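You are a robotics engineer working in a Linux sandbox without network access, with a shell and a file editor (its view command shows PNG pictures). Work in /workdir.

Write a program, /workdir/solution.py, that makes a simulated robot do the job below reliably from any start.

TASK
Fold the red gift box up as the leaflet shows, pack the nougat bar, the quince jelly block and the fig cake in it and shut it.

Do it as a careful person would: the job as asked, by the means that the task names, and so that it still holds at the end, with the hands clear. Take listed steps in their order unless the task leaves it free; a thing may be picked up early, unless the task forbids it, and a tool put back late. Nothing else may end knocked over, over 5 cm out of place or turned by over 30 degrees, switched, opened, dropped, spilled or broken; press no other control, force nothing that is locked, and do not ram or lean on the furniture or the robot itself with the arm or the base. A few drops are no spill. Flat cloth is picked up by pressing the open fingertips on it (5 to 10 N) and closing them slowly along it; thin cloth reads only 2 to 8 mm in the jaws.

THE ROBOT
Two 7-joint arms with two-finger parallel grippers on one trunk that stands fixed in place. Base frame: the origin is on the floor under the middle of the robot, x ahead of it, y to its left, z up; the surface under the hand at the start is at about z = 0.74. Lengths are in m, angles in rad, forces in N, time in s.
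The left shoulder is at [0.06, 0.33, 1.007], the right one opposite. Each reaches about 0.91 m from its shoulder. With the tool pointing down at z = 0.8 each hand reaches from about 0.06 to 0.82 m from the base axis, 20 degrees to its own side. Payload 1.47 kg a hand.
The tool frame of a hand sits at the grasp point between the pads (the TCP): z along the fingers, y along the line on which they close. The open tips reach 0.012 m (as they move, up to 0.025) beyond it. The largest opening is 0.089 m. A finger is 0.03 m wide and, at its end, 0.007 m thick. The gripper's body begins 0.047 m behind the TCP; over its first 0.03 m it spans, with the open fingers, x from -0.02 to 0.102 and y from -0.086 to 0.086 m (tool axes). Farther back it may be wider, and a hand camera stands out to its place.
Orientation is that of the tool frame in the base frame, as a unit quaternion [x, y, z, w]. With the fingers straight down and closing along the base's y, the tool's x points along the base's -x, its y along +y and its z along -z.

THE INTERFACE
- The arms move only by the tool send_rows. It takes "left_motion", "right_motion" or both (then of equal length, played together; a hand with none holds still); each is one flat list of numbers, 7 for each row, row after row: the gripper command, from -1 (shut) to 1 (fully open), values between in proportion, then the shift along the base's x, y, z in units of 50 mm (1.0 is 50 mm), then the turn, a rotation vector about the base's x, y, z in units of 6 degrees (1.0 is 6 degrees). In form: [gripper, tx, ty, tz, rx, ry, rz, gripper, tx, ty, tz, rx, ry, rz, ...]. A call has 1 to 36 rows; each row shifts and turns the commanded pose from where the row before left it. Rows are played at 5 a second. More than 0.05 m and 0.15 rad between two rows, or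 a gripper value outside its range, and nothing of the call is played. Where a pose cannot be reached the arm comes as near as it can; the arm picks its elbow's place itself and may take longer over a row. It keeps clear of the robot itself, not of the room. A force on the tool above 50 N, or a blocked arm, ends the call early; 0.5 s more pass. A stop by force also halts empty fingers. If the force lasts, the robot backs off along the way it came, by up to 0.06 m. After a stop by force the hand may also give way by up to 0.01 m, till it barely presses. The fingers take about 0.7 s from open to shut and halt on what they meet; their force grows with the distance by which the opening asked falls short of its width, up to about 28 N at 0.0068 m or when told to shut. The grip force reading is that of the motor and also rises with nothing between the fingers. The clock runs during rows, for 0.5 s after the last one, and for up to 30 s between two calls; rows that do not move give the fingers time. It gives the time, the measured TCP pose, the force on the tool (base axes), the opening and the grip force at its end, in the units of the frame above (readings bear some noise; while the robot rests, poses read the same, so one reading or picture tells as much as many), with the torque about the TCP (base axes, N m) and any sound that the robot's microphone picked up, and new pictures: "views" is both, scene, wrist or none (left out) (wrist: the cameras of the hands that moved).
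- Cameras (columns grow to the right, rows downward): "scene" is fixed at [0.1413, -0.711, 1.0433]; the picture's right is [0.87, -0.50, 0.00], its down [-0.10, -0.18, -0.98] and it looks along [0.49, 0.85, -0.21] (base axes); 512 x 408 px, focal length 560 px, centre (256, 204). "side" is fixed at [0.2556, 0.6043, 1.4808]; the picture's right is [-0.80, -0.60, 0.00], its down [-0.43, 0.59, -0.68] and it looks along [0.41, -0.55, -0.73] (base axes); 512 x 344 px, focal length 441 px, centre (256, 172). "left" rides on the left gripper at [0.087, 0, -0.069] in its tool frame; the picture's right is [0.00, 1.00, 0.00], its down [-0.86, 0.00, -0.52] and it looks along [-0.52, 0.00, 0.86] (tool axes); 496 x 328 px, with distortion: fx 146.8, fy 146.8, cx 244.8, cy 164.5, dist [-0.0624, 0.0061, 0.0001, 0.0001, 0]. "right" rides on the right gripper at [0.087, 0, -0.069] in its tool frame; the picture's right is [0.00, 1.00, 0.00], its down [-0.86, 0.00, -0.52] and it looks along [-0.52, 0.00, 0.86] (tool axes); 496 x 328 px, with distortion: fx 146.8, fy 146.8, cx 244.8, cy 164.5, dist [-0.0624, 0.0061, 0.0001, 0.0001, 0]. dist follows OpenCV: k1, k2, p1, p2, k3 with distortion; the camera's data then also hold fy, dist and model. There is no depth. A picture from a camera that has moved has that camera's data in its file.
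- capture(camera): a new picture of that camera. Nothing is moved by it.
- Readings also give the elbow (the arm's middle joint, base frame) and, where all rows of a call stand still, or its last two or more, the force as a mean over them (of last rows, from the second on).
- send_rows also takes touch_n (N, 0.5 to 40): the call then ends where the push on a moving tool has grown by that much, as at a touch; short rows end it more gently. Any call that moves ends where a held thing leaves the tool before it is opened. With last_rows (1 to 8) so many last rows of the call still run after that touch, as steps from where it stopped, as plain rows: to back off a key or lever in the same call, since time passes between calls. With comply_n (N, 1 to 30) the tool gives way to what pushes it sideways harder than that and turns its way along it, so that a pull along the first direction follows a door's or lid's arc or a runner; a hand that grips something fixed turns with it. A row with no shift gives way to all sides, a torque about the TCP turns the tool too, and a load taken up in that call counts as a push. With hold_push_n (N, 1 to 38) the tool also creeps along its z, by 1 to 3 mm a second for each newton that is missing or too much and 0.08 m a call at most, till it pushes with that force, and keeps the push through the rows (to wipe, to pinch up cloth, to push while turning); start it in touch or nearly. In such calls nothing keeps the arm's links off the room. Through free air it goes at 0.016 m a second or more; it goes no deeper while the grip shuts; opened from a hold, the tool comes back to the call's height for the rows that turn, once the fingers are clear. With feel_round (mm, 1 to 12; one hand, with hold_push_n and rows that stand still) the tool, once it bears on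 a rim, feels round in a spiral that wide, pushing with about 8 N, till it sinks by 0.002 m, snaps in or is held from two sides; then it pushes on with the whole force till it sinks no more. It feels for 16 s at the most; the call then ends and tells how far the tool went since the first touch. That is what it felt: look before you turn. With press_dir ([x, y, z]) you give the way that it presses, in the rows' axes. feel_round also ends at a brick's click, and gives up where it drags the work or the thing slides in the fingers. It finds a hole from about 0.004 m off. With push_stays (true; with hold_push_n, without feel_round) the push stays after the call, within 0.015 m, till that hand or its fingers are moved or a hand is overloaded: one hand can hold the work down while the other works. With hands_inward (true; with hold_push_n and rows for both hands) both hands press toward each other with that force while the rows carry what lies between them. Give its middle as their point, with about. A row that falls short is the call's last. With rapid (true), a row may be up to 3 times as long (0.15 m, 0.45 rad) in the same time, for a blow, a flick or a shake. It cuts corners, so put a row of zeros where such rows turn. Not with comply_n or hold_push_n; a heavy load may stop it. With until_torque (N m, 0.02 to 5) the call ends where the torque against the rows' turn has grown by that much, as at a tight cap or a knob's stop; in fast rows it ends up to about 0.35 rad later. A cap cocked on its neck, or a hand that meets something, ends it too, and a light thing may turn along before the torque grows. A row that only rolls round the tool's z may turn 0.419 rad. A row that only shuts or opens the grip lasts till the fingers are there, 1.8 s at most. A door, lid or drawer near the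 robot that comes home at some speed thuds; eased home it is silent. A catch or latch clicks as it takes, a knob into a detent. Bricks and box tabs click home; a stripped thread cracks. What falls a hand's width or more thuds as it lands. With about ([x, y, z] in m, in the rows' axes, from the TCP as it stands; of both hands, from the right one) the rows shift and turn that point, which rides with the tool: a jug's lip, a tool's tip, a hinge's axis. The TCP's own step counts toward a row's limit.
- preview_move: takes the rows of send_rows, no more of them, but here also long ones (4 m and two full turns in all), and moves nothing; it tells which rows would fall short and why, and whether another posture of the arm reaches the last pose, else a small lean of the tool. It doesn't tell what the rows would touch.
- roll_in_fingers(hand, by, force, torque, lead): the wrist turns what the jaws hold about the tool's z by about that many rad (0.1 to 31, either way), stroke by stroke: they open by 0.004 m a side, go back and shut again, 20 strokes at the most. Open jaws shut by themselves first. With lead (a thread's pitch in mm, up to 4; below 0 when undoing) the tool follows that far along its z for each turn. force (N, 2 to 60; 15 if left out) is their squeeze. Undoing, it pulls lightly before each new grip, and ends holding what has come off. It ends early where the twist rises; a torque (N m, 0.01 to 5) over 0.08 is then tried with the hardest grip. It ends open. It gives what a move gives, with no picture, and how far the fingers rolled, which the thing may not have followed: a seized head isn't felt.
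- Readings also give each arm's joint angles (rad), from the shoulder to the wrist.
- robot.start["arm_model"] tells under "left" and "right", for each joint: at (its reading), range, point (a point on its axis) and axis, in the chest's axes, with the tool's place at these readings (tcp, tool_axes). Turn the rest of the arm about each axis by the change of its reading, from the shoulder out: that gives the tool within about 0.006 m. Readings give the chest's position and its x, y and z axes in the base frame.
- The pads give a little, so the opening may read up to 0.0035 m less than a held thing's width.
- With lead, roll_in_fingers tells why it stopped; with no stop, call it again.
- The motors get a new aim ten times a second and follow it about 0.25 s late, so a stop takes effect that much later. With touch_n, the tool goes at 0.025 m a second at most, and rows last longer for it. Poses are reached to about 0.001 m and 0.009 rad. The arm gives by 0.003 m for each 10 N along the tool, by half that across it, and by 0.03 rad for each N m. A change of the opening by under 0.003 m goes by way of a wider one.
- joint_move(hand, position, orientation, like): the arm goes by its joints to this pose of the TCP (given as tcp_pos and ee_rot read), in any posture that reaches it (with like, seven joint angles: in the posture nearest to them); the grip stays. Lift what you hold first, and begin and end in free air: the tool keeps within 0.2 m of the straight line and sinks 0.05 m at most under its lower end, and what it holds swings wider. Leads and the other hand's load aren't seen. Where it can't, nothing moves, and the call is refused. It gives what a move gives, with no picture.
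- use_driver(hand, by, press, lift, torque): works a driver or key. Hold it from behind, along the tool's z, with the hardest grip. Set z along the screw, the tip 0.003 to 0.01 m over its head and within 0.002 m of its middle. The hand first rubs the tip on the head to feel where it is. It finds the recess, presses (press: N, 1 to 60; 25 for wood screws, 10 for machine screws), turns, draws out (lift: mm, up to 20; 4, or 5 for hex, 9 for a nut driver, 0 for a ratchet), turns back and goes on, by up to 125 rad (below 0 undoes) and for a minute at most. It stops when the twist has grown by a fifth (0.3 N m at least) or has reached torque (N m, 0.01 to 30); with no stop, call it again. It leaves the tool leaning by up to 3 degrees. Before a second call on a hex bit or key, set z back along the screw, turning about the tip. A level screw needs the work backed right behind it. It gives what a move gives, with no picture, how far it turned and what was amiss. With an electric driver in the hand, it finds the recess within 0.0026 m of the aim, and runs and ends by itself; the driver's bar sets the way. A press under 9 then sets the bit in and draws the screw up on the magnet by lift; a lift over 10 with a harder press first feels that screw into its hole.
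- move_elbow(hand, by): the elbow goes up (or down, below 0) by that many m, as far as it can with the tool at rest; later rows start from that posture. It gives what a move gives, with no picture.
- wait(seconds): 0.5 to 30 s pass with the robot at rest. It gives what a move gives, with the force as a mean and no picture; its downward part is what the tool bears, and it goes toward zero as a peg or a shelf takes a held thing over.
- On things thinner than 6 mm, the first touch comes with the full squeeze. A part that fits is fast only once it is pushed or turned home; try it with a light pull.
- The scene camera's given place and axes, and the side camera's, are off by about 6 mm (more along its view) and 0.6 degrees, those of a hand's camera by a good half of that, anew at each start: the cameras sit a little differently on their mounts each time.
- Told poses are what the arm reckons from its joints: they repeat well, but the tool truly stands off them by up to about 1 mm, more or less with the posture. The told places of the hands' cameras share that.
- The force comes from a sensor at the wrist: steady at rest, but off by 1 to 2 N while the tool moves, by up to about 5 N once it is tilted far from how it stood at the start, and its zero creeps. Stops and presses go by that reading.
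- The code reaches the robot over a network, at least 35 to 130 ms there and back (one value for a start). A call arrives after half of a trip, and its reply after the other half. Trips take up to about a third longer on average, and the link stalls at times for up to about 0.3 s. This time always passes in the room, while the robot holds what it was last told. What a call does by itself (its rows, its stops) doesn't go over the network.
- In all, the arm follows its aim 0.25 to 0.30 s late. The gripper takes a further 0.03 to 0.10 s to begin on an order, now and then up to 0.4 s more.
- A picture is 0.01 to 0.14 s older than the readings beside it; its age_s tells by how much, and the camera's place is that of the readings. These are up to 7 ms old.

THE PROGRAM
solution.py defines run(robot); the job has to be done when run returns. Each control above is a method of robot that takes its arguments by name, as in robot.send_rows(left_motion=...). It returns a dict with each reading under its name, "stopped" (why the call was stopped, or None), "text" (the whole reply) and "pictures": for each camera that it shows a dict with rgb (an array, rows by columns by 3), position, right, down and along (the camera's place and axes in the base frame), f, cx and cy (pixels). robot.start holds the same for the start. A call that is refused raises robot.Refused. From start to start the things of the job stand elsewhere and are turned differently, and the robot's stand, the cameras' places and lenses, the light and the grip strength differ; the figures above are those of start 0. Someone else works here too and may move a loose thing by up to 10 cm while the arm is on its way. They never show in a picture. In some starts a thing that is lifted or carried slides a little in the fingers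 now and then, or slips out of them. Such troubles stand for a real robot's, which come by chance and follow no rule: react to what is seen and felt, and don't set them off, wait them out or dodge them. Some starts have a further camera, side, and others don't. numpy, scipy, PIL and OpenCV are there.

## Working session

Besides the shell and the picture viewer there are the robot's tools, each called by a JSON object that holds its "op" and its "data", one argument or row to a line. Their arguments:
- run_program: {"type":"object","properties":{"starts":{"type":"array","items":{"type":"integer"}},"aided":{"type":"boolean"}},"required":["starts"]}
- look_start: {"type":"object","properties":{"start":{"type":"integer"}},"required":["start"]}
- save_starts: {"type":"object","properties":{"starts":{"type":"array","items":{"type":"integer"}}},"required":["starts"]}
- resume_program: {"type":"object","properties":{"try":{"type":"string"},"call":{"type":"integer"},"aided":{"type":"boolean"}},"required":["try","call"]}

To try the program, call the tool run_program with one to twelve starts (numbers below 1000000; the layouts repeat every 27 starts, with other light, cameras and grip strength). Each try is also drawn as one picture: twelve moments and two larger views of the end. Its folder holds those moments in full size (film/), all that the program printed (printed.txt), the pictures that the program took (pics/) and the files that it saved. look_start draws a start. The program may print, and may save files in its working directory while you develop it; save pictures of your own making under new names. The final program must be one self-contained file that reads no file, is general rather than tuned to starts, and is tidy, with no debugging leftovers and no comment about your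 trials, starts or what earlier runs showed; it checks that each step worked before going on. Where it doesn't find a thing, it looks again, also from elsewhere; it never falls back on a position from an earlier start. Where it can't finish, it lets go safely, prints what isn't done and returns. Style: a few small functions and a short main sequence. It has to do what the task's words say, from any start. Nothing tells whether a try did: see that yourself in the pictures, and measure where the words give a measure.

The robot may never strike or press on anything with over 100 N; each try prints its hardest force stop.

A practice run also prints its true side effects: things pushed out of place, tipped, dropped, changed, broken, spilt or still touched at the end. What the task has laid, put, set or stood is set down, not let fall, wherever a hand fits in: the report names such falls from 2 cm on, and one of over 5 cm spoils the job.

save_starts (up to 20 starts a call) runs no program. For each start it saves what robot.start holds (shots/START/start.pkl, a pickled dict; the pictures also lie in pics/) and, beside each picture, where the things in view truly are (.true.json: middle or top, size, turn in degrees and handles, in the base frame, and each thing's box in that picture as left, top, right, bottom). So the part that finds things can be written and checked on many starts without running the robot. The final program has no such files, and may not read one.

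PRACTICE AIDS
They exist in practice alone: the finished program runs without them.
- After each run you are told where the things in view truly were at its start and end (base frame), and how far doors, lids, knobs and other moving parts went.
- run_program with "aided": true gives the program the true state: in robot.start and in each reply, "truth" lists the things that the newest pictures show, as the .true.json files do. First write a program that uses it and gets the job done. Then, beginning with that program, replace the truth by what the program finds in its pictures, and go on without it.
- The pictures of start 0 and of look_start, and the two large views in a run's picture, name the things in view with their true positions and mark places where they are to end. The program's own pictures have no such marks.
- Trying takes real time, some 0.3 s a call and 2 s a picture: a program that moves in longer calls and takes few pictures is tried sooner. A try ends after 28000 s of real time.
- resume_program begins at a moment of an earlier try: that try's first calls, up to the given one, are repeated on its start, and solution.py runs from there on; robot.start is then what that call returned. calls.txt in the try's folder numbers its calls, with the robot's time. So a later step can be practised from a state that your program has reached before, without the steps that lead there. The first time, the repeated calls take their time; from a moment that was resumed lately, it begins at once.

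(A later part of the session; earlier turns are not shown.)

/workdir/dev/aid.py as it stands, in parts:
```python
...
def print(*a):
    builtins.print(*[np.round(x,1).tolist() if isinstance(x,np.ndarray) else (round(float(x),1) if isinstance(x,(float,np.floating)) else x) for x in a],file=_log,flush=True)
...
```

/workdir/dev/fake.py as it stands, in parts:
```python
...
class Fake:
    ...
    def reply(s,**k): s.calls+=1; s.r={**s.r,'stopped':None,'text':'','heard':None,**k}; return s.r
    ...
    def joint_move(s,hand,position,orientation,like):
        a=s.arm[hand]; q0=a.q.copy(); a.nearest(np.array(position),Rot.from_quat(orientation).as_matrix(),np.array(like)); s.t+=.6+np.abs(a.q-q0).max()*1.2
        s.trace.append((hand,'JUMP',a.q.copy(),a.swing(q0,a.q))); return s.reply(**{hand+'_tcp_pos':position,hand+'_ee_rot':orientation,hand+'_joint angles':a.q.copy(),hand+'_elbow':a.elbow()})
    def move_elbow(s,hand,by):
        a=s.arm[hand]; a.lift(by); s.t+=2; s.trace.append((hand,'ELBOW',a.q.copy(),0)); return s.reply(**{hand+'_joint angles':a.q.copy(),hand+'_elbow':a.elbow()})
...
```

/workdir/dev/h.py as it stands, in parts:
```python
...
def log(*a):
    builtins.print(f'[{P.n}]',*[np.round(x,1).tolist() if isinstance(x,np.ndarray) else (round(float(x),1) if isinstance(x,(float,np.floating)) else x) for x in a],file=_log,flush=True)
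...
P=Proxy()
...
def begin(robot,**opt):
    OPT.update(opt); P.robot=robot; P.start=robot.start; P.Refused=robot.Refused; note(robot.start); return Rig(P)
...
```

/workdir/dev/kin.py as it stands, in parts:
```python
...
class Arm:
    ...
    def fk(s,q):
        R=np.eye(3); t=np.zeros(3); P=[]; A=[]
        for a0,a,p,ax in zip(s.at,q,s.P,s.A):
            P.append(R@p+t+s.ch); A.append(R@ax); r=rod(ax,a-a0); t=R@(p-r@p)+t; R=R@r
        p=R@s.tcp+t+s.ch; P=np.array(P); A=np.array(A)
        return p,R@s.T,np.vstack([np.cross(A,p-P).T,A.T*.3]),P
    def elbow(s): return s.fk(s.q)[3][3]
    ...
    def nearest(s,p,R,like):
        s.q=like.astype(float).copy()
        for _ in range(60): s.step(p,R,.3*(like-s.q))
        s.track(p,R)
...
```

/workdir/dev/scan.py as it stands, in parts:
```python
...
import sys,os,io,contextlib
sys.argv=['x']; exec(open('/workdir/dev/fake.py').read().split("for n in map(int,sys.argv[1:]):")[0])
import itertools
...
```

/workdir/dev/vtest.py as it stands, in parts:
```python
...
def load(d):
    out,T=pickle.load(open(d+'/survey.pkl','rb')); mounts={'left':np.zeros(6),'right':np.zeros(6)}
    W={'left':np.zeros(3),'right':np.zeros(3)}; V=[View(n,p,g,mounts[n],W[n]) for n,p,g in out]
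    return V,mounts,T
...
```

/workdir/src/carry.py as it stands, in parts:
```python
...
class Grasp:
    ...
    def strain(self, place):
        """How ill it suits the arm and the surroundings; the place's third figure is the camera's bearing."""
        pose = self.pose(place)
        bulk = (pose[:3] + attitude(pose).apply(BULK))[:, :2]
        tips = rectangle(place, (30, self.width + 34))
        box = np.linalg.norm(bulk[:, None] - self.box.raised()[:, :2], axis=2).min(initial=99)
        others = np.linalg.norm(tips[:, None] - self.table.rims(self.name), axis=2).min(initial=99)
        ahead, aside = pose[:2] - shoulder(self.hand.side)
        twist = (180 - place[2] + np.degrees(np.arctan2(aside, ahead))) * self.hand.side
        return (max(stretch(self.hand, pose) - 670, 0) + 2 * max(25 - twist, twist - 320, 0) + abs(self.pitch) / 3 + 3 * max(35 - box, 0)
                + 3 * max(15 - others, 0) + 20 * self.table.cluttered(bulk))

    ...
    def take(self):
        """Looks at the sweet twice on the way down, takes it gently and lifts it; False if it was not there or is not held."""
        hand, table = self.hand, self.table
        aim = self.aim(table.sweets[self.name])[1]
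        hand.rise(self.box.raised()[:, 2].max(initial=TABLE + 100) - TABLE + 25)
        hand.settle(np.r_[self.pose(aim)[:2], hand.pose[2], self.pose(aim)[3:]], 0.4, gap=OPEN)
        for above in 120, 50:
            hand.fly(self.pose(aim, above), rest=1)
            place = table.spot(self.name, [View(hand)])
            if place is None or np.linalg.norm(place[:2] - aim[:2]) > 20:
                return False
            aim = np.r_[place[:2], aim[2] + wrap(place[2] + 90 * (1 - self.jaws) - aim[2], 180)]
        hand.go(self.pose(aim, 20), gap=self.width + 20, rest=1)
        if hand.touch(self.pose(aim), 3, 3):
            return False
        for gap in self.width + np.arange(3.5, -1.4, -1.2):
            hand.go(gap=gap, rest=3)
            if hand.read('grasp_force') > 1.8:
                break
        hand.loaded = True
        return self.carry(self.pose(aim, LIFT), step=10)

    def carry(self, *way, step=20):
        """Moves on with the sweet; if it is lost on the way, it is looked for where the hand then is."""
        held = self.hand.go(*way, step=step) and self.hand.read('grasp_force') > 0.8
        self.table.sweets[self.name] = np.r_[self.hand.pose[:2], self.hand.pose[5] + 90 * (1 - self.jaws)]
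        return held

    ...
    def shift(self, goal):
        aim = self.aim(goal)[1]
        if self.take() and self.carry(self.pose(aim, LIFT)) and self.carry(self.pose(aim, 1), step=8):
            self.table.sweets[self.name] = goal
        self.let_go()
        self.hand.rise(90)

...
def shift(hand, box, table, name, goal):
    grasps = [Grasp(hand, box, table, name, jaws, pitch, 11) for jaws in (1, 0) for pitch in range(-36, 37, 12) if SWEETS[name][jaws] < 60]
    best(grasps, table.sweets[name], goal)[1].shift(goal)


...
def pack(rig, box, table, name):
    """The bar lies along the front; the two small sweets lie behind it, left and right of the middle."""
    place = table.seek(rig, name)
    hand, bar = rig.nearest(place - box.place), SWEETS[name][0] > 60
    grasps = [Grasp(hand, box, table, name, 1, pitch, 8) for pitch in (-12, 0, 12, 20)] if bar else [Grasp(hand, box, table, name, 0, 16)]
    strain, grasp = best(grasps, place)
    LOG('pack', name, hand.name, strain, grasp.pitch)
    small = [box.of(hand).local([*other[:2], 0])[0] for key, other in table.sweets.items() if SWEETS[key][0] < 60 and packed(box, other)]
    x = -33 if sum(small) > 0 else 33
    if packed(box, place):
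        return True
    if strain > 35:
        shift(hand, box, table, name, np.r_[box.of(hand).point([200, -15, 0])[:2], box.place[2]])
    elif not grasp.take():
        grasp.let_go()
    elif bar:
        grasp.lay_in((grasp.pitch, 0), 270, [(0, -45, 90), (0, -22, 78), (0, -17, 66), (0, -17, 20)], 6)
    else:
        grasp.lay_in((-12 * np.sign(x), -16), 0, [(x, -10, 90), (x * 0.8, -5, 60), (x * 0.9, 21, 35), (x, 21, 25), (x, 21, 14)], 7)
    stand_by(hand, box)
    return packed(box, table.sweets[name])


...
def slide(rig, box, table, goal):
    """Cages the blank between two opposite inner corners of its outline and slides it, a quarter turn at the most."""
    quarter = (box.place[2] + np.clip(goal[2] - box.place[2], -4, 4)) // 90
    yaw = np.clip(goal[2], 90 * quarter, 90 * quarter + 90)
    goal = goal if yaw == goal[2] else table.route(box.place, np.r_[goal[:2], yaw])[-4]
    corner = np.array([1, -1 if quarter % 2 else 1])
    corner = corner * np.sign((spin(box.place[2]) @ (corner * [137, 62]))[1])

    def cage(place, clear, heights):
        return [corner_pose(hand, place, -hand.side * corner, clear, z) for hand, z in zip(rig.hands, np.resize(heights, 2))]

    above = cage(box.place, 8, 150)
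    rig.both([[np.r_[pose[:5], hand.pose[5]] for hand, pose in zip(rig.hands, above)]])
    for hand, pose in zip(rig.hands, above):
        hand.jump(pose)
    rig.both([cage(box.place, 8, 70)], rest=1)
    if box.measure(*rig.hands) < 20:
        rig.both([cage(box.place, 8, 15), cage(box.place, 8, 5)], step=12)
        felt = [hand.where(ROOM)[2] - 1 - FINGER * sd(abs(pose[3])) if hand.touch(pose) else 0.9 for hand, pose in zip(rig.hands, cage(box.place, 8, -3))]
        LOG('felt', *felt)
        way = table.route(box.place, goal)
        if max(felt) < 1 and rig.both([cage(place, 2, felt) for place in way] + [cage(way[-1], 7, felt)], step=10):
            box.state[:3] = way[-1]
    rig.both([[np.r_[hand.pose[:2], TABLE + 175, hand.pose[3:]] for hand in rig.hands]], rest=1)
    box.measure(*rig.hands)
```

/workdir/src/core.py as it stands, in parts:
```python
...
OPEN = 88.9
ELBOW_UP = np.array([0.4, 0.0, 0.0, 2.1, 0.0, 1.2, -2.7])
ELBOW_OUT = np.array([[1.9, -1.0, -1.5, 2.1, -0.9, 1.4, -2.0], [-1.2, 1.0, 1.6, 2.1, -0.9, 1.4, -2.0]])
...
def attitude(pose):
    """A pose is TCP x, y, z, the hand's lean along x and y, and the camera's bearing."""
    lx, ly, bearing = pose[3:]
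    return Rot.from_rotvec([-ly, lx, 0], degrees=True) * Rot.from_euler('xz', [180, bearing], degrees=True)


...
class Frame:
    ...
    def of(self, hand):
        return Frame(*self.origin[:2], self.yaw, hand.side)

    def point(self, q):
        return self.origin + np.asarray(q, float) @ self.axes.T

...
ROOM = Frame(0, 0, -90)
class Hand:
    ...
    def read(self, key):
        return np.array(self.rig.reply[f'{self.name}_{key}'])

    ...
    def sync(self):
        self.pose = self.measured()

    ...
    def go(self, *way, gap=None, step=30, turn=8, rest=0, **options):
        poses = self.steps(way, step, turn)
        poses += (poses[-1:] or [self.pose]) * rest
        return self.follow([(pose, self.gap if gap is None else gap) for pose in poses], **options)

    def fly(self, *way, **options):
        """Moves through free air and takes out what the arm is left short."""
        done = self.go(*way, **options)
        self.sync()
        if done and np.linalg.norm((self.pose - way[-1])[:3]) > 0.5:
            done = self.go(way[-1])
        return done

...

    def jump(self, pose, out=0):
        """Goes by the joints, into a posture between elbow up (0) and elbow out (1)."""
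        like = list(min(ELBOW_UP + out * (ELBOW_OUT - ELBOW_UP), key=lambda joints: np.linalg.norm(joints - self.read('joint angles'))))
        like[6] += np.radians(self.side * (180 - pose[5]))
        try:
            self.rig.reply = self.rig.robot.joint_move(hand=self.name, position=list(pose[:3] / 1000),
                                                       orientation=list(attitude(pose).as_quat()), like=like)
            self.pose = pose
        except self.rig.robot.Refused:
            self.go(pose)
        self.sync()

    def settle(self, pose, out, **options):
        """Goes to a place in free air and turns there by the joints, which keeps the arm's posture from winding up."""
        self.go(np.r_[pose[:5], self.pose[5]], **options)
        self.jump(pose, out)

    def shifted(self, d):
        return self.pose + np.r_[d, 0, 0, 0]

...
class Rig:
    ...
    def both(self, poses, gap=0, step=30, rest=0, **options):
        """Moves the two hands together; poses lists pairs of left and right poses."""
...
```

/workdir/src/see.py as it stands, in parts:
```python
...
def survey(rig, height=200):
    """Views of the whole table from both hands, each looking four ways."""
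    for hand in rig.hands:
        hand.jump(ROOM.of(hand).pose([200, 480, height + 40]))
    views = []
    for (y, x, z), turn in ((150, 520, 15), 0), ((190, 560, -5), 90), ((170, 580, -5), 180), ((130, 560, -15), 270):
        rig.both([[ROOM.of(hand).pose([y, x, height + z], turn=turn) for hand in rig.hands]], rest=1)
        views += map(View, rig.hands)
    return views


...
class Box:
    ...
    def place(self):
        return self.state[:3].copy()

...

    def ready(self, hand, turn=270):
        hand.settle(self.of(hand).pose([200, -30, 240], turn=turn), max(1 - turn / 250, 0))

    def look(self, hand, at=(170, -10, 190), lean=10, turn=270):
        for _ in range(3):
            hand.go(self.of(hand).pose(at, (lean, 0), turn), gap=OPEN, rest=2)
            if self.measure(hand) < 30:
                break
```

```bash
cd /workdir; cat > /tmp/e.py <<'EOF'
import sys; sys.path.insert(0,'/workdir/dev'); from ed import *
cut('/workdir/src/core.py','    def jump(self, pose','    def shifted(','''    def posture(self, bearing, out):
        """Joint angles that suit this bearing, between elbow up (0) and elbow out (1)."""
        postures = ELBOW_UP + out * (ELBOW_OUT - ELBOW_UP)
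        postures[:, 6] += np.radians(self.side * (180 - bearing))
        return min(postures, key=lambda joints: np.linalg.norm(joints - self.read('joint angles')))

    def unwind(self, bearing, out=0):
        """Goes to a place high up on its own side and takes a fresh posture there by the joints."""
        pose = np.r_[ROOM.of(self).point([300, 510, 270]), 0, 0, bearing]
        self.go(np.r_[pose[:5], self.pose[5]], step=40)
        try:
            self.rig.reply = self.rig.robot.joint_move(hand=self.name, position=list(pose[:3] / 1000),
                                                       orientation=list(attitude(pose).as_quat()), like=list(self.posture(bearing, out)))
            self.pose = pose
        except self.rig.robot.Refused:
            self.go(pose)
        self.sync()

''')
cut('/workdir/src/see.py','    def ready(','    def look(','''    def ready(self, hand, turn=270):
        """Brings the hand beside the box; the less it is turned, the farther out the elbow has to be."""
        pose, out = self.of(hand).pose([200, -30, 200], turn=turn), max(1 - turn / 250, 0)
        hand.go(np.r_[pose[:5], hand.pose[5]], step=40)
        if np.abs(hand.posture(pose[5], out) - hand.read('joint angles')).max() > 0.8:
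            hand.unwind(pose[5], out)
        hand.go(pose, step=40)

''')
sub('/workdir/src/see.py',("        hand.jump(ROOM.of(hand).pose([200, 480, height + 40]))\n","        hand.unwind(180)\n"))
sub('/workdir/src/carry.py',("        hand.settle(np.r_[self.pose(aim)[:2], hand.pose[2], self.pose(aim)[3:]], 0.4, gap=OPEN)\n","        hand.unwind(self.pose(aim)[5], 0.4)\n"),
("hand.fly(self.pose(aim, above), rest=1)","hand.fly(self.pose(aim, above), gap=OPEN, rest=1)"),
("2 * max(25 - twist, twist - 320, 0)","2 * max(15 - twist, twist - 320, 0)"),
("""    above = cage(box.place, 8, 150)
    rig.both([[np.r_[pose[:5], hand.pose[5]] for hand, pose in zip(rig.hands, above)]])
    for hand, pose in zip(rig.hands, above):
        hand.jump(pose)
    rig.both([cage(box.place, 8, 70)], rest=1)
""","""    for hand, pose in zip(rig.hands, cage(box.place, 8, 150)):
        hand.unwind(pose[5])
    rig.both([cage(box.place, 8, 150), cage(box.place, 8, 70)], rest=1)
"""),
("""    if strain > 35:
        shift(hand, box, table, name, np.r_[box.of(hand).point([200, -15, 0])[:2], box.place[2]])
""","""    handy = np.r_[box.of(hand).point([200, -15, 0])[:2], box.place[2] - hand.side * 20]
    if strain > 35 and np.linalg.norm((place - handy)[:2]) > 30:
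        shift(hand, box, table, name, handy)
"""))
EOF
python3 /tmp/e.py; (python3 dev/fake.py 0 1 2 3 4 5 6 7 8 9 10 11 12 13 > /tmp/a.txt &  python3 dev/fake.py 14 15 16 17 18 19 20 21 22 23 24 25 26 > /tmp/b.txt; wait); cat /tmp/a.txt /tmp/b.txt | cut -c1-150 | grep -v -E "stand_by|steady_by/steadied.*j7:0.0"
```

```text
0 [572  85 -66] 966 410 {'fold_back': 704} 402 nr1 qr5 fl39 fl52
   l  1.3 -0.2 -1.1 2.0 -0.2 1.2 -2.9  j7:0.14
   l JUMP 0.4 -0.1 -0.3 2.0 -0.0 1.2 -3.1 e13 j7:0.00
   l  0.9 0.3 -0.5 1.8 0.2 1.1 1.8  j7:0.05
   l JUMP 0.3 -0.1 -0.2 2.0 -0.0 1.2 1.7 e132
   r JUMP 0.4 -0.1 -0.3 2.0 -0.0 1.2 -3.1 e135 j7:0.00
   r  0.9 0.3 -0.5 1.8 0.2 1.1 1.8  j7:0.05
   r JUMP 1.8 -1.0 -1.2 1.9 -0.9 1.6 -2.4 e116
   r JUMP 0.3 -0.1 -0.2 2.0 -0.0 1.2 1.7 e119
   r JUMP 0.3 -0.1 -0.2 2.0 -0.0 1.2 1.7 e125
   r fold_lid_flaps/steady_by 1.0 -0.1 -0.9 2.0 -0.1 1.2 -3.0  j7:0.07
1 [476  35 149] 983 418 {'fold_back': 707} 353 nr0 qr5 fl7
   l  0.6 -0.1 -0.5 2.0 -0.1 1.2 -3.0  j7:0.02
   l JUMP 0.4 -0.1 -0.3 2.0 -0.0 1.2 -3.1  j7:0.00
   l  0.9 0.3 -0.5 1.8 0.2 1.1 1.8  j7:0.05
   l JUMP 0.3 -0.1 -0.2 2.0 -0.0 1.2 1.7 e132
   l pack/take 0.4 0.9 -0.4 1.5 0.3 0.6 -3.1  j7:0.00
   l take/carry 0.4 0.8 -0.4 1.5 0.3 0.7 -3.0  j7:0.00
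   l lay_in/carry 0.7 0.3 -0.1 2.3 -0.6 0.5 -2.0  j7:0.01
   r JUMP 0.4 -0.1 -0.3 2.0 -0.0 1.2 -3.1 e41 j7:0.00
   r  0.9 0.3 -0.5 1.8 0.2 1.1 1.8  j7:0.05
   r JUMP 1.8 -1.0 -1.2 1.9 -0.9 1.6 -2.4 e132
   r JUMP 0.3 -0.1 -0.2 2.0 -0.0 1.2 1.7 e119
   r JUMP 0.3 -0.1 -0.2 2.0 -0.0 1.2 1.7 e126
2 [569 -12 -90] 988 424 {'pry': 701, 'fold_back': 709} 402 nr2 qr45 qr53 fl36 fl52
   l  0.6 -0.1 -0.5 2.0 -0.0 1.2 -3.0  j7:0.02
   l JUMP 0.4 -0.1 -0.3 2.0 -0.0 1.2 -3.1  j7:0.00
   l  0.9 0.3 -0.5 1.8 0.2 1.1 1.8  j7:0.05
   l JUMP 1.8 -1.0 -1.2 1.9 -0.9 1.6 -2.4 e115
   l JUMP 0.3 -0.1 -0.2 2.0 -0.0 1.2 1.7 e119
   l JUMP 0.3 -0.1 -0.2 2.0 -0.0 1.2 1.7 e126
   l fold_lid_flaps/steady_by 0.4 -0.1 -0.3 2.0 -0.0 1.2 -3.1  j7:0.00
   r JUMP 0.4 -0.1 -0.3 2.0 -0.0 1.2 -3.1 e83 j7:0.00
   r  0.9 0.3 -0.5 1.8 0.2 1.1 1.8  j7:0.05
   r JUMP 0.3 -0.1 -0.2 2.0 -0.0 1.2 1.7 e132
3 [597 -48 -81] 916 380 {'pry': 701, 'fold_back': 709} 402 nr0 qr5 fl25
   l  0.4 -0.1 -0.3 2.0 -0.0 1.2 -3.1  j7:0.00
   l JUMP 0.4 -0.1 -0.3 2.0 -0.0 1.2 -3.1  j7:0.00
   l  0.9 0.3 -0.5 1.8 0.2 1.1 1.8  j7:0.05
   l JUMP 1.8 -1.0 -1.2 1.9 -0.9 1.6 -2.4 e116
   l JUMP 0.3 -0.1 -0.2 2.0 -0.0 1.2 1.7 e119
   l JUMP 0.3 -0.1 -0.2 2.0 -0.0 1.2 1.7 e125
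   l fold_lid_flaps/steady_by 1.2 -0.2 -1.1 2.0 -0.2 1.2 -2.9  j7:0.13
   r  1.3 -0.2 -1.1 2.0 -0.2 1.2 -2.9  j7:0.14
   r JUMP 0.4 -0.1 -0.3 2.0 -0.0 1.2 -3.1 e13 j7:0.00
   r  0.9 0.3 -0.5 1.8 0.2 1.1 1.8  j7:0.05
   r JUMP 0.3 -0.1 -0.2 2.0 -0.0 1.2 1.7 e132
   r lay_in/carry 1.3 0.4 -0.7 2.3 -0.2 0.4 -2.3  j7:0.00
4 [561 -11  18] 993 417 {'fold_back': 707} 353 nr7 qr7 fl5
   l  0.6 -0.1 -0.5 2.0 -0.0 1.2 -3.0  j7:0.02
   l JUMP 0.4 -0.1 -0.3 2.0 -0.0 1.2 -3.1  j7:0.00
   l  0.9 0.3 -0.5 1.8 0.2 1.1 1.8  j7:0.05
   l JUMP 1.8 -1.0 -1.2 1.9 -0.9 1.6 -2.4 e130
   l JUMP 0.3 -0.1 -0.2 2.0 -0.0 1.2 1.7 e119
   l JUMP 0.3 -0.1 -0.2 2.0 -0.0 1.2 1.7 e126
   l fold_lid_flaps/steady_by 1.1 -0.2 -1.0 2.0 -0.1 1.2 -3.0  j7:0.10
   r JUMP 0.4 -0.1 -0.3 2.0 -0.0 1.2 -3.1 e86 j7:0.00
   r  0.9 0.3 -0.5 1.8 0.2 1.1 1.8  j7:0.05
   r JUMP 0.3 -0.1 -0.2 2.0 -0.0 1.2 1.7 e132
5 [457 -36 -57] 967 406 {'fold_back': 707} 353 nr1 qr5 fl5
   l  0.5 -0.1 -0.5 2.0 -0.0 1.2 -3.0  j7:0.02
   l JUMP 0.4 -0.1 -0.3 2.0 -0.0 1.2 -3.1  j7:0.00
   l  0.9 0.3 -0.5 1.8 0.2 1.1 1.8  j7:0.05
   l JUMP 1.8 -1.0 -1.2 1.9 -0.9 1.6 -2.4 e125
   l JUMP 0.3 -0.1 -0.2 2.0 -0.0 1.2 1.7 e119
   l JUMP 0.3 -0.1 -0.2 2.0 -0.0 1.2 1.7 e126
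   r JUMP 0.4 -0.1 -0.3 2.0 -0.0 1.2 -3.1 e42 j7:0.00
   r  0.9 0.3 -0.5 1.8 0.2 1.1 1.8  j7:0.05
   r JUMP 0.3 -0.1 -0.2 2.0 -0.0 1.2 1.7 e132
   r pack/take 0.6 0.6 -0.7 2.0 0.6 0.8 -3.0  j7:0.09
   r take/carry 0.6 0.5 -0.8 2.0 0.5 0.8 -2.9  j7:0.11
   r lay_in/carry 0.9 0.2 -0.3 2.3 0.1 0.7 2.1  j7:0.15
6 [ 484   46 -106] 960 409 {'fold_back': 707} 353 nr2 qr42 qr47 fl5
   l  0.5 -0.1 -0.5 2.0 -0.0 1.2 -3.0  j7:0.02
   l JUMP 0.4 -0.1 -0.3 2.0 -0.0 1.2 -3.1  j7:0.00
   l  0.9 0.3 -0.5 1.8 0.2 1.1 1.8  j7:0.05
   l JUMP 0.3 -0.1 -0.2 2.0 -0.0 1.2 1.7 e132
   l JUMP 1.8 -1.0 -1.2 1.9 -0.9 1.6 -2.4 e148
   r JUMP 0.4 -0.1 -0.3 2.0 -0.0 1.2 -3.1 e34 j7:0.00
   r  0.9 0.3 -0.5 1.8 0.2 1.1 1.8  j7:0.05
   r JUMP 1.8 -1.0 -1.2 1.9 -0.9 1.6 -2.4 e122
   r JUMP 0.3 -0.1 -0.2 2.0 -0.0 1.2 1.7 e119
   r JUMP 0.3 -0.1 -0.2 2.0 -0.0 1.2 1.7 e126
   r fold_lid_flaps/steady_by 0.8 -0.1 -0.7 2.0 -0.1 1.2 -3.0  j7:0.05
7 [448  30 -84] 917 382 {'fold_back': 707} 353 nr0 qr5 fl5
   l  0.6 -0.1 -0.5 2.0 -0.0 1.2 -3.0  j7:0.02
   l JUMP 0.4 -0.1 -0.3 2.0 -0.0 1.2 -3.1  j7:0.00
   l  0.9 0.3 -0.5 1.8 0.2 1.1 1.8  j7:0.05
   l JUMP 0.3 -0.1 -0.2 2.0 -0.0 1.2 1.7 e132
   l JUMP 1.8 -1.0 -1.2 1.9 -0.9 1.6 -2.4 e148
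   r  0.5 -0.1 -0.4 2.0 -0.0 1.2 -3.0  j7:0.01
   r JUMP 0.4 -0.1 -0.3 2.0 -0.0 1.2 -3.1  j7:0.00
   r  0.9 0.3 -0.5 1.8 0.2 1.1 1.8  j7:0.05
   r JUMP 1.8 -1.0 -1.2 1.9 -0.9 1.6 -2.4 e124
   r JUMP 0.3 -0.1 -0.2 2.0 -0.0 1.2 1.7 e119
   r JUMP 0.3 -0.1 -0.2 2.0 -0.0 1.2 1.7 e126
   r fold_lid_flaps/steady_by 0.9 -0.1 -0.8 2.0 -0.1 1.2 -3.0  j7:0.06
8 [ 547  -36 -103] 941 394 {'fold_back': 707} 353 nr5 qr8 fl20
   l  0.5 -0.1 -0.5 2.0 -0.0 1.2 -3.0  j7:0.02
   l JUMP 0.4 -0.1 -0.3 2.0 -0.0 1.2 -3.1  j7:0.00
   l  0.9 0.3 -0.5 1.8 0.2 1.1 1.8  j7:0.05
   l JUMP 1.8 -1.0 -1.2 1.9 -0.9 1.6 -2.4 e118
   l JUMP 0.3 -0.1 -0.2 2.0 -0.0 1.2 1.7 e119
   l JUMP 0.3 -0.1 -0.2 2.0 -0.0 1.2 1.7 e125
   l JUMP 1.0 -0.1 -0.9 2.0 -0.1 1.2 -3.1 e4 j7:0.00
   l pack/take 2.7 -0.8 -2.4 1.8 -1.0 0.6 -2.4  j7:0.00
   r JUMP 0.4 -0.1 -0.3 2.0 -0.0 1.2 -3.1 e36 j7:0.00
   r  0.9 0.3 -0.5 1.8 0.2 1.1 1.8  j7:0.05
   r JUMP 0.3 -0.1 -0.2 2.0 -0.0 1.2 1.7 e132
9 [486  82 -84] 943 394 {'fold_back': 703} 353 nr2 qr30 fl5
   l JUMP 0.4 -0.1 -0.3 2.0 -0.0 1.2 -3.1 e77 j7:0.00
   l  0.9 0.3 -0.5 1.8 0.2 1.1 1.8  j7:0.05
   l JUMP 0.3 -0.1 -0.2 2.0 -0.0 1.2 1.7 e132
   r  0.7 -0.1 -0.6 2.0 -0.1 1.2 -3.0  j7:0.03
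   r JUMP 0.4 -0.1 -0.3 2.0 -0.0 1.2 -3.1  j7:0.00
   r  0.9 0.3 -0.5 1.8 0.2 1.1 1.8  j7:0.05
   r JUMP 1.8 -1.0 -1.2 1.9 -0.9 1.6 -2.4 e123
   r JUMP 0.3 -0.1 -0.2 2.0 -0.0 1.2 1.7 e119
   r JUMP 0.3 -0.1 -0.2 2.0 -0.0 1.2 1.7 e125
   r fold_lid_flaps/steady_by 1.2 -0.2 -1.1 2.0 -0.2 1.2 -2.9  j7:0.12
10 [627  58  64] 967 404 {'fold_back': 707} 353 nr2 qr5 fl5
   l  0.9 -0.1 -0.8 2.0 -0.1 1.2 -3.0  j7:0.06
   l JUMP 0.4 -0.1 -0.3 2.0 -0.0 1.2 -3.1 e2 j7:0.00
   l  0.9 0.3 -0.5 1.8 0.2 1.1 1.8  j7:0.05
   l JUMP -1.4 0.8 1.9 2.0 -0.7 1.5 -0.9 e136
   l JUMP 0.3 -0.1 -0.2 2.0 -0.0 1.2 1.7 e147
   l JUMP 0.3 -0.1 -0.2 2.0 -0.0 1.2 1.7 e132
   r JUMP 0.4 -0.1 -0.3 2.0 -0.0 1.2 -3.1 e98 j7:0.00
   r  0.9 0.3 -0.5 1.8 0.2 1.1 1.8  j7:0.05
   r JUMP 1.8 -1.0 -1.2 1.9 -0.9 1.6 -2.4 e116
   r JUMP 0.3 -0.1 -0.2 2.0 -0.0 1.2 1.7 e119
   r JUMP 0.3 -0.1 -0.2 2.0 -0.0 1.2 1.7 e126
   r fold_lid_flaps/steady_by 1.2 -0.2 -1.1 2.0 -0.2 1.2 -2.9  j7:0.12
11 [564  -2 -59] 965 410 {'pry': 701, 'fold_back': 709} 402 nr0 qr82 qr52 fl7
   l  0.6 -0.1 -0.5 2.0 -0.0 1.2 -3.0  j7:0.02
   l JUMP 0.4 -0.1 -0.3 2.0 -0.0 1.2 -3.1  j7:0.00
   l  0.9 0.3 -0.5 1.8 0.2 1.1 1.8  j7:0.05
   l JUMP 1.8 -1.0 -1.2 1.9 -0.9 1.6 -2.4 e118
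   l JUMP 0.3 -0.1 -0.2 2.0 -0.0 1.2 1.7 e119
   l JUMP 0.3 -0.1 -0.2 2.0 -0.0 1.2 1.7 e125
   l fold_lid_flaps/steady_by 1.1 -0.2 -1.0 2.0 -0.2 1.2 -3.0  j7:0.10
   r JUMP 0.4 -0.1 -0.3 2.0 -0.0 1.2 -3.1 e43 j7:0.00
   r  0.9 0.3 -0.5 1.8 0.2 1.1 1.8  j7:0.05
   r JUMP 0.3 -0.1 -0.2 2.0 -0.0 1.2 1.7 e132
12 [480  -4 -78] 959 406 {'fold_back': 707} 353 nr2 qr23 fl25
   l  1.0 -0.1 -0.9 2.0 -0.1 1.2 -3.0  j7:0.07
   l JUMP 0.4 -0.1 -0.3 2.0 -0.0 1.2 -3.1 e3 j7:0.00
   l  0.9 0.3 -0.5 1.8 0.2 1.1 1.8  j7:0.05
   l JUMP 1.8 -1.0 -1.2 1.9 -0.9 1.6 -2.4 e119
   l JUMP 0.3 -0.1 -0.2 2.0 -0.0 1.2 1.7 e119
   l JUMP 0.3 -0.1 -0.2 2.0 -0.0 1.2 1.7 e125
   l JUMP 1.3 -0.2 -1.1 2.0 -0.2 1.2 -3.0 e16 j7:0.02
   l pack/take 2.7 -0.8 -2.4 1.9 -1.0 0.5 -2.4  j7:0.00
   r JUMP 0.4 -0.1 -0.3 2.0 -0.0 1.2 -3.1 e39 j7:0.00
   r  0.9 0.3 -0.5 1.8 0.2 1.1 1.8  j7:0.05
   r JUMP 0.3 -0.1 -0.2 2.0 -0.0 1.2 1.7 e132
13 [523 -70 -75] 918 381 {'fold_back': 707} 353 nr0 qr5 fl5
   l  0.4 -0.1 -0.4 2.0 -0.0 1.2 -3.0  j7:0.01
   l JUMP 0.4 -0.1 -0.3 2.0 -0.0 1.2 -3.1  j7:0.00
   l  0.9 0.3 -0.5 1.8 0.2 1.1 1.8  j7:0.05
   l JUMP 1.8 -1.0 -1.2 1.9 -0.9 1.6 -2.4 e121
   l JUMP 0.3 -0.1 -0.2 2.0 -0.0 1.2 1.7 e119
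   l JUMP 0.3 -0.1 -0.2 2.0 -0.0 1.2 1.7 e126
   l fold_lid_flaps/steady_by 1.2 -0.2 -1.0 2.0 -0.2 1.2 -2.9  j7:0.11
   r  -1.1 -0.2 1.1 2.0 0.2 1.2 3.0  j7:0.01
   r JUMP 0.4 -0.1 -0.3 2.0 -0.0 1.2 -3.1 e24 j7:0.00
   r  0.9 0.3 -0.5 1.8 0.2 1.1 1.8  j7:0.05
   r JUMP 0.3 -0.1 -0.2 2.0 -0.0 1.2 1.7 e132
14 [ 452  -33 -106] 939 393 {'fold_back': 707} 353 nr8 qr5 fl5
   l  0.5 -0.1 -0.4 2.0 -0.0 1.2 -3.0  j7:0.01
   l JUMP 0.4 -0.1 -0.3 2.0 -0.0 1.2 -3.1  j7:0.00
   l  0.9 0.3 -0.5 1.8 0.2 1.1 1.8  j7:0.05
   l JUMP 1.8 -1.0 -1.2 1.9 -0.9 1.6 -2.4 e122
   l JUMP 0.3 -0.1 -0.2 2.0 -0.0 1.2 1.7 e119
   l JUMP 0.3 -0.1 -0.2 2.0 -0.0 1.2 1.7 e125
   l fold_lid_flaps/steady_by 1.2 -0.2 -1.0 2.0 -0.2 1.2 -2.9  j7:0.11
   r JUMP 0.4 -0.1 -0.3 2.0 -0.0 1.2 -3.1 e35 j7:0.00
   r  0.9 0.3 -0.5 1.8 0.2 1.1 1.8  j7:0.05
   r JUMP 0.3 -0.1 -0.2 2.0 -0.0 1.2 1.7 e132
15 [582 -81 -60] 924 382 {'fold_back': 705} 402 nr3 qr20 fl5
   l  0.5 -0.1 -0.5 2.0 -0.0 1.2 -3.0  j7:0.02
   l JUMP 0.4 -0.1 -0.3 2.0 -0.0 1.2 -3.1  j7:0.00
   l  0.9 0.3 -0.5 1.8 0.2 1.1 1.8  j7:0.05
   l JUMP 1.8 -1.0 -1.2 1.9 -0.9 1.6 -2.4 e119
   l JUMP 0.3 -0.1 -0.2 2.0 -0.0 1.2 1.7 e119
   l JUMP 0.3 -0.1 -0.2 2.0 -0.0 1.2 1.7 e125
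   r JUMP 0.4 -0.1 -0.3 2.0 -0.0 1.2 -3.1 e58 j7:0.00
   r  0.9 0.3 -0.5 1.8 0.2 1.1 1.8  j7:0.05
   r JUMP 0.3 -0.1 -0.2 2.0 -0.0 1.2 1.7 e132
   r pack/take 0.3 1.1 -0.4 1.0 0.4 0.8 -3.0  j7:0.01
   r take/carry 0.3 1.1 -0.5 1.0 0.4 0.9 -3.0  j7:0.04
   r lay_in/carry 0.7 0.3 -0.1 2.3 -0.6 0.5 -2.0  j7:0.00
16 [520  89 -84] 929 383 {'fold_back': 701} 353 nr0 qr15 fl14
   l  0.5 -0.1 -0.4 2.0 -0.0 1.2 -3.0  j7:0.02
   l JUMP 0.4 -0.1 -0.3 2.0 -0.0 1.2 -3.1  j7:0.00
   l  0.9 0.3 -0.5 1.8 0.2 1.1 1.8  j7:0.05
   l JUMP 0.3 -0.1 -0.2 2.0 -0.0 1.2 1.7 e133
   l JUMP 1.8 -1.0 -1.2 1.9 -0.9 1.6 -2.4 e148
   r JUMP 0.4 -0.1 -0.3 2.0 -0.0 1.2 -3.1 e37 j7:0.00
   r  0.9 0.3 -0.5 1.8 0.2 1.1 1.8  j7:0.05
   r JUMP 1.8 -1.0 -1.2 1.9 -0.9 1.6 -2.4 e121
   r JUMP 0.3 -0.1 -0.2 2.0 -0.0 1.2 1.7 e119
   r JUMP 0.3 -0.1 -0.2 2.0 -0.0 1.2 1.7 e125
   r fold_lid_flaps/steady_by 1.1 -0.2 -0.9 2.0 -0.1 1.2 -3.0  j7:0.08
17 [582  35 -68] 959 405 {'pry': 701, 'fold_back': 709} 402 nr2 qr5 fl5
   l  0.5 -0.1 -0.5 2.0 -0.0 1.2 -3.0  j7:0.02
   l JUMP 0.4 -0.1 -0.3 2.0 -0.0 1.2 -3.1  j7:0.00
   l  0.9 0.3 -0.5 1.8 0.2 1.1 1.8  j7:0.05
   l JUMP 0.3 -0.1 -0.2 2.0 -0.0 1.2 1.7 e132
   r JUMP 0.4 -0.1 -0.3 2.0 -0.0 1.2 -3.1 e37 j7:0.00
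   r  0.9 0.3 -0.5 1.8 0.2 1.1 1.8  j7:0.05
   r JUMP 0.3 -0.1 -0.2 2.0 -0.0 1.2 1.7 e119
   r JUMP 0.3 -0.1 -0.2 2.0 -0.0 1.2 1.7 e125
18 [598 -19 -91] 942 393 {'pry': 701, 'fold_back': 709} 402 nr4 qr17 fl34
   l  0.6 -0.1 -0.5 2.0 -0.0 1.2 -3.0  j7:0.02
   l JUMP 0.4 -0.1 -0.3 2.0 -0.0 1.2 -3.1  j7:0.00
   l  0.9 0.3 -0.5 1.8 0.2 1.1 1.8  j7:0.05
   l JUMP 0.3 -0.1 -0.2 2.0 -0.0 1.2 1.7 e119
   l JUMP 0.3 -0.1 -0.2 2.0 -0.0 1.2 1.7 e125
   l JUMP 1.4 -0.3 -1.2 2.0 -0.3 1.3 -3.0 e27 j7:0.02
   l pack/take 2.7 -0.9 -2.4 1.6 -0.9 0.7 -2.6  j7:0.01
   r JUMP 0.4 -0.1 -0.3 2.0 -0.0 1.2 -3.1 e47 j7:0.00
   r  0.9 0.3 -0.5 1.8 0.2 1.1 1.8  j7:0.05
   r JUMP 0.3 -0.1 -0.2 2.0 -0.0 1.2 1.7 e132
19 [542   4 -87] 917 382 {'fold_back': 707} 353 nr5 qr7 fl5
   l  0.8 -0.1 -0.7 2.0 -0.1 1.2 -3.0  j7:0.04
   l JUMP 0.4 -0.1 -0.3 2.0 -0.0 1.2 -3.1  j7:0.00
   l  0.9 0.3 -0.5 1.8 0.2 1.1 1.8  j7:0.05
   l JUMP 0.3 -0.1 -0.2 2.0 -0.0 1.2 1.7 e132
   l JUMP 1.8 -1.0 -1.2 1.9 -0.9 1.6 -2.4 e148
   r JUMP 0.4 -0.1 -0.3 2.0 -0.0 1.2 -3.1 e51 j7:0.00
   r  0.9 0.3 -0.5 1.8 0.2 1.1 1.8  j7:0.05
   r JUMP 1.8 -1.0 -1.2 1.9 -0.9 1.6 -2.4 e119
   r JUMP 0.3 -0.1 -0.2 2.0 -0.0 1.2 1.7 e119
   r JUMP 0.3 -0.1 -0.2 2.0 -0.0 1.2 1.7 e126
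   r fold_lid_flaps/steady_by 1.0 -0.1 -0.8 2.0 -0.1 1.2 -3.0  j7:0.07
20 [490  13 -80] 932 396 {'fold_back': 707} 353 nr1 qr5 fl70 fl51
   l  0.6 -0.1 -0.5 2.0 -0.0 1.2 -3.0  j7:0.02
   l JUMP 0.4 -0.1 -0.3 2.0 -0.0 1.2 -3.1  j7:0.00
   l  0.9 0.3 -0.5 1.8 0.2 1.1 1.8  j7:0.05
   l JUMP 0.3 -0.1 -0.2 2.0 -0.0 1.2 1.7 e132
   r JUMP 0.4 -0.1 -0.3 2.0 -0.0 1.2 -3.1 e46 j7:0.00
   r  0.9 0.3 -0.5 1.8 0.2 1.1 1.8  j7:0.05
   r JUMP 1.8 -1.0 -1.2 1.9 -0.9 1.6 -2.4 e120
   r JUMP 0.3 -0.1 -0.2 2.0 -0.0 1.2 1.7 e119
   r JUMP 0.3 -0.1 -0.2 2.0 -0.0 1.2 1.7 e126
21 [539  74 -93] 917 381 {'fold_back': 706} 353 nr2 qr5 fl9
   l  -1.7 0.3 1.9 2.0 -0.3 1.3 -2.8  j7:0.04
   l JUMP 0.4 -0.1 -0.3 2.0 -0.0 1.2 -3.1 e69 j7:0.00
   l  0.9 0.3 -0.5 1.8 0.2 1.1 1.8  j7:0.05
   l JUMP 0.3 -0.1 -0.2 2.0 -0.0 1.2 1.7 e132
   r  0.6 -0.1 -0.5 2.0 -0.1 1.2 -3.0  j7:0.02
   r JUMP 0.4 -0.1 -0.3 2.0 -0.0 1.2 -3.1  j7:0.00
   r  0.9 0.3 -0.5 1.8 0.2 1.1 1.8  j7:0.05
   r JUMP 1.8 -1.0 -1.2 1.9 -0.9 1.6 -2.4 e122
   r JUMP 0.3 -0.1 -0.2 2.0 -0.0 1.2 1.7 e119
   r JUMP 0.3 -0.1 -0.2 2.0 -0.0 1.2 1.7 e125
   r fold_lid_flaps/steady_by 1.0 -0.1 -0.9 2.0 -0.1 1.2 -3.0  j7:0.08
22 [483  34 -79] 962 407 {'fold_back': 707} 353 nr1 qr7 fl5
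   l  0.6 -0.1 -0.5 2.0 -0.0 1.2 -3.0  j7:0.02
   l JUMP 0.4 -0.1 -0.3 2.0 -0.0 1.2 -3.1  j7:0.00
   l  0.9 0.3 -0.5 1.8 0.2 1.1 1.8  j7:0.05
   l JUMP 0.3 -0.1 -0.2 2.0 -0.0 1.2 1.7 e132
   l pack/take 0.6 0.5 -0.4 2.1 0.4 0.3 -3.1  j7:0.00
   l take/carry 0.6 0.4 -0.5 2.1 0.3 0.4 -3.0  j7:0.01
   l lay_in/carry 0.8 0.3 -0.2 2.3 -0.6 0.5 -2.0  j7:0.05
   r JUMP 0.4 -0.1 -0.3 2.0 -0.0 1.2 -3.1 e22 j7:0.00
   r  0.9 0.3 -0.5 1.8 0.2 1.1 1.8  j7:0.05
   r JUMP 1.8 -1.0 -1.2 1.9 -0.9 1.6 -2.4 e121
   r JUMP 0.3 -0.1 -0.2 2.0 -0.0 1.2 1.7 e119
   r JUMP 0.3 -0.1 -0.2 2.0 -0.0 1.2 1.7 e126
23 [ 526  -19 -110] 937 393 {'fold_back': 707} 353 nr1 qr18 fl5
   l  0.5 -0.1 -0.5 2.0 -0.0 1.2 -3.0  j7:0.02
   l JUMP 0.4 -0.1 -0.3 2.0 -0.0 1.2 -3.1  j7:0.00
   l  0.9 0.3 -0.5 1.8 0.2 1.1 1.8  j7:0.05
   l JUMP 1.8 -1.0 -1.2 1.9 -0.9 1.6 -2.4 e118
   l JUMP 0.3 -0.1 -0.2 2.0 -0.0 1.2 1.7 e119
   l JUMP 0.3 -0.1 -0.2 2.0 -0.0 1.2 1.7 e126
   l fold_lid_flaps/steady_by 0.9 -0.1 -0.8 2.0 -0.1 1.2 -3.0  j7:0.06
   r JUMP 0.4 -0.1 -0.3 2.0 -0.0 1.2 -3.1 e43 j7:0.00
   r  0.9 0.3 -0.5 1.8 0.2 1.1 1.8  j7:0.05
   r JUMP 0.3 -0.1 -0.2 2.0 -0.0 1.2 1.7 e132
24 [494  76 -73] 920 381 {'fold_back': 705} 353 nr4 qr8 fl5
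   l  0.6 -0.1 -0.5 2.0 -0.0 1.2 -3.0  j7:0.02
   l JUMP 0.4 -0.1 -0.3 2.0 -0.0 1.2 -3.1  j7:0.00
   l  0.9 0.3 -0.5 1.8 0.2 1.1 1.8  j7:0.05
   l JUMP 0.3 -0.1 -0.2 2.0 -0.0 1.2 1.7 e132
   r JUMP 0.4 -0.1 -0.3 2.0 -0.0 1.2 -3.1 e27 j7:0.00
   r  0.9 0.3 -0.5 1.8 0.2 1.1 1.8  j7:0.05
   r JUMP 1.8 -1.0 -1.2 1.9 -0.9 1.6 -2.4 e121
   r JUMP 0.3 -0.1 -0.2 2.0 -0.0 1.2 1.7 e119
   r JUMP 0.3 -0.1 -0.2 2.0 -0.0 1.2 1.7 e125
   r fold_lid_flaps/steady_by 1.0 -0.1 -0.9 2.0 -0.1 1.2 -3.0  j7:0.08
25 [537 136 -87] 929 381 {} 353 nr5 qr6 fl6
   l  1.1 -0.2 -1.0 2.0 -0.2 1.2 -2.9  j7:0.10
   l JUMP 0.4 -0.1 -0.3 2.0 -0.0 1.2 -3.1 e8 j7:0.00
   l  0.9 0.3 -0.5 1.8 0.2 1.1 1.8  j7:0.05
   l JUMP 0.3 -0.1 -0.2 2.0 -0.0 1.2 1.7 e133
   r  -1.1 -0.2 1.1 2.0 0.2 1.2 3.0  j7:0.01
   r JUMP 0.4 -0.1 -0.3 2.0 -0.0 1.2 -3.1 e23 j7:0.00
   r  0.9 0.3 -0.5 1.8 0.2 1.1 1.8  j7:0.05
   r JUMP 1.8 -1.0 -1.2 1.9 -0.9 1.6 -2.4 e121
   r JUMP 0.3 -0.1 -0.2 2.0 -0.0 1.2 1.7 e119
   r fold_side/roll_wall 2.9 -0.8 -2.0 2.2 -1.7 1.0 -1.2  j1:0.13
   r roll_wall/astride 2.9 -0.8 -2.0 2.2 -1.7 1.0 -1.2  j1:0.13
   r JUMP 0.3 -0.1 -0.2 2.0 -0.0 1.2 1.7 e124
   r fold_lid_flaps/steady_by 0.9 -0.1 -0.8 2.0 -0.1 1.2 -3.0  j7:0.05
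26 [581  16 -76] 962 407 {'pry': 701, 'fold_back': 709} 402 nr10 qr8 fl28
   l  1.0 -0.1 -0.9 2.0 -0.1 1.2 -3.0  j7:0.07
   l JUMP 0.4 -0.1 -0.3 2.0 -0.0 1.2 -3.1 e4 j7:0.00
   l  0.9 0.3 -0.5 1.8 0.2 1.1 1.8  j7:0.05
   l JUMP 0.3 -0.1 -0.2 2.0 -0.0 1.2 1.7 e132
   r JUMP 0.4 -0.1 -0.3 2.0 -0.0 1.2 -3.1 e58 j7:0.00
   r  0.9 0.3 -0.5 1.8 0.2 1.1 1.8  j7:0.05
   r JUMP 1.8 -1.0 -1.2 1.9 -0.9 1.6 -2.4 e116
   r JUMP 0.3 -0.1 -0.2 2.0 -0.0 1.2 1.7 e119
   r JUMP 0.3 -0.1 -0.2 2.0 -0.0 1.2 1.7 e126
   r fold_lid_flaps/steady_by 1.0 -0.1 -0.8 2.0 -0.1 1.2 -3.0  j7:0.06
```

```bash
cd /workdir; cat > /tmp/t.py <<'EOF'
import sys,pickle; sys.path.insert(0,'/workdir/src'); sys.path.insert(0,'/workdir/dev')
from main import *
from kin import Arm
s=pickle.load(open('/workdir/shots/0/start.pkl','rb')); a=Arm(s,'right')
for X in 510,540:
  Q={}
  for k,l,turn in (('up',[.4,0,0,2.1,0,1.2,2.0],270),('out',[-1.2,1,1.6,2.1,-.9,1.4,-1.5],30),('mid',[-.6,.64,1.0,2.1,-.6,1.3,-.7],90),('low',[-.24,.4,.64,2.1,-.36,1.3,-.7],90),('flat',[-1.2,0,1.6,2.1,0,1.2,0],150)):
    pose=np.r_[X,-300,1010,0,0,180-turn]; a.nearest(pose[:3]/1000,attitude(pose).as_matrix(),np.array(l)); Q[k]=a.q.copy(); print(k,a.q.round(1),a.elbow().round(2))
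  for u,v in ('up','out'),('up','mid'),('up','flat'),('flat','out'):
    print(u,v,(a.fk((Q[u]+Q[v])/2)[0]*1000-pose[:3]).round())
EOF
python3 /tmp/t.py
```

```text
up [ 0.3 -0.1 -0.2  2.  -0.   1.2  1.7] [ 0.09 -0.33  1.3 ]
out [-1.3  1.   1.9  1.9 -0.9  1.6 -1.9] [ 0.17 -0.54  1.19]
mid [-1.4  0.8  1.9  2.  -0.7  1.5 -0.9] [ 0.14 -0.51  1.23]
low [-0.3 -0.1  0.4  2.   0.   1.2 -1.5] [ 0.09 -0.32  1.3 ]
flat [-1.7  0.4  1.9  2.  -0.4  1.3 -0.2] [ 0.1  -0.42  1.29]
up out [ -53.   31. -157.]
up mid [ -35.   18. -134.]
up flat [ -9.   3. -77.]
flat out [-9.  4. 12.]
up [ 0.2  0.  -0.2  1.9  0.   1.2  1.6] [ 0.12 -0.33  1.3 ]
out [-1.2  0.9  1.8  1.8 -0.9  1.6 -1.9] [ 0.19 -0.53  1.19]
mid [-1.3  0.6  1.7  1.9 -0.6  1.4 -1. ] [ 0.15 -0.48  1.25]
low [-0.4  0.   0.5  1.9 -0.   1.2 -1.5] [ 0.12 -0.33  1.3 ]
flat [-1.4  0.1  1.5  1.9 -0.1  1.2 -0.4] [ 0.12 -0.36  1.3 ]
up out [ -46.   35. -144.]
up mid [ -22.   16. -106.]
up flat [ -1.   1. -22.]
flat out [-16.  13.  -4.]
```

```bash
cd /workdir; cat > solution.py <<'EOF'
import sys; sys.path.insert(0,'/workdir/dev')
from h import *
def run(robot):
    rig=begin(robot)
    for hand in rig.hands:
        log(hand.name,hand.read('joint angles'))
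        for l,turn in (([.3,0,-.2,1.9,0,1.2,-2.5],30),([-1.2,.9,1.8,1.8,-.9,1.6,-1.9],30),([.3,0,-.2,1.9,0,1.2,1.7],270),([-1.3,0,1.4,1.9,0,1.2,-1.5],90),([-1.3,.6,1.7,1.9,-.6,1.4,-1.],90),([-1.3,0,1.4,1.9,0,1.2,0],180),([.3,0,-.2,1.9,0,1.2,1.7],270),([-.3,.3,.5,1.9,-.3,1.3,-1.3],90)):
            pose=ROOM.of(hand).pose([300,545,270],turn=turn,at=(0,0,0)); t=rig.reply['t']
            try:
                rig.reply=P.joint_move(hand=hand.name,position=list(pose[:3]/1000),orientation=list(attitude(pose).as_quat()),like=l)
                log(l,'->',hand.read('joint angles'),rig.reply['t']-t,hand.read('elbow')*1000)
            except P.Refused: pass
        for by in -.1,.3:
            t=rig.reply['t']; rig.reply=P.move_elbow(hand=hand.name,by=by); log(by,hand.read('joint angles'),rig.reply['t']-t,hand.read('elbow')*1000)
EOF
```

```text
(no output)
```

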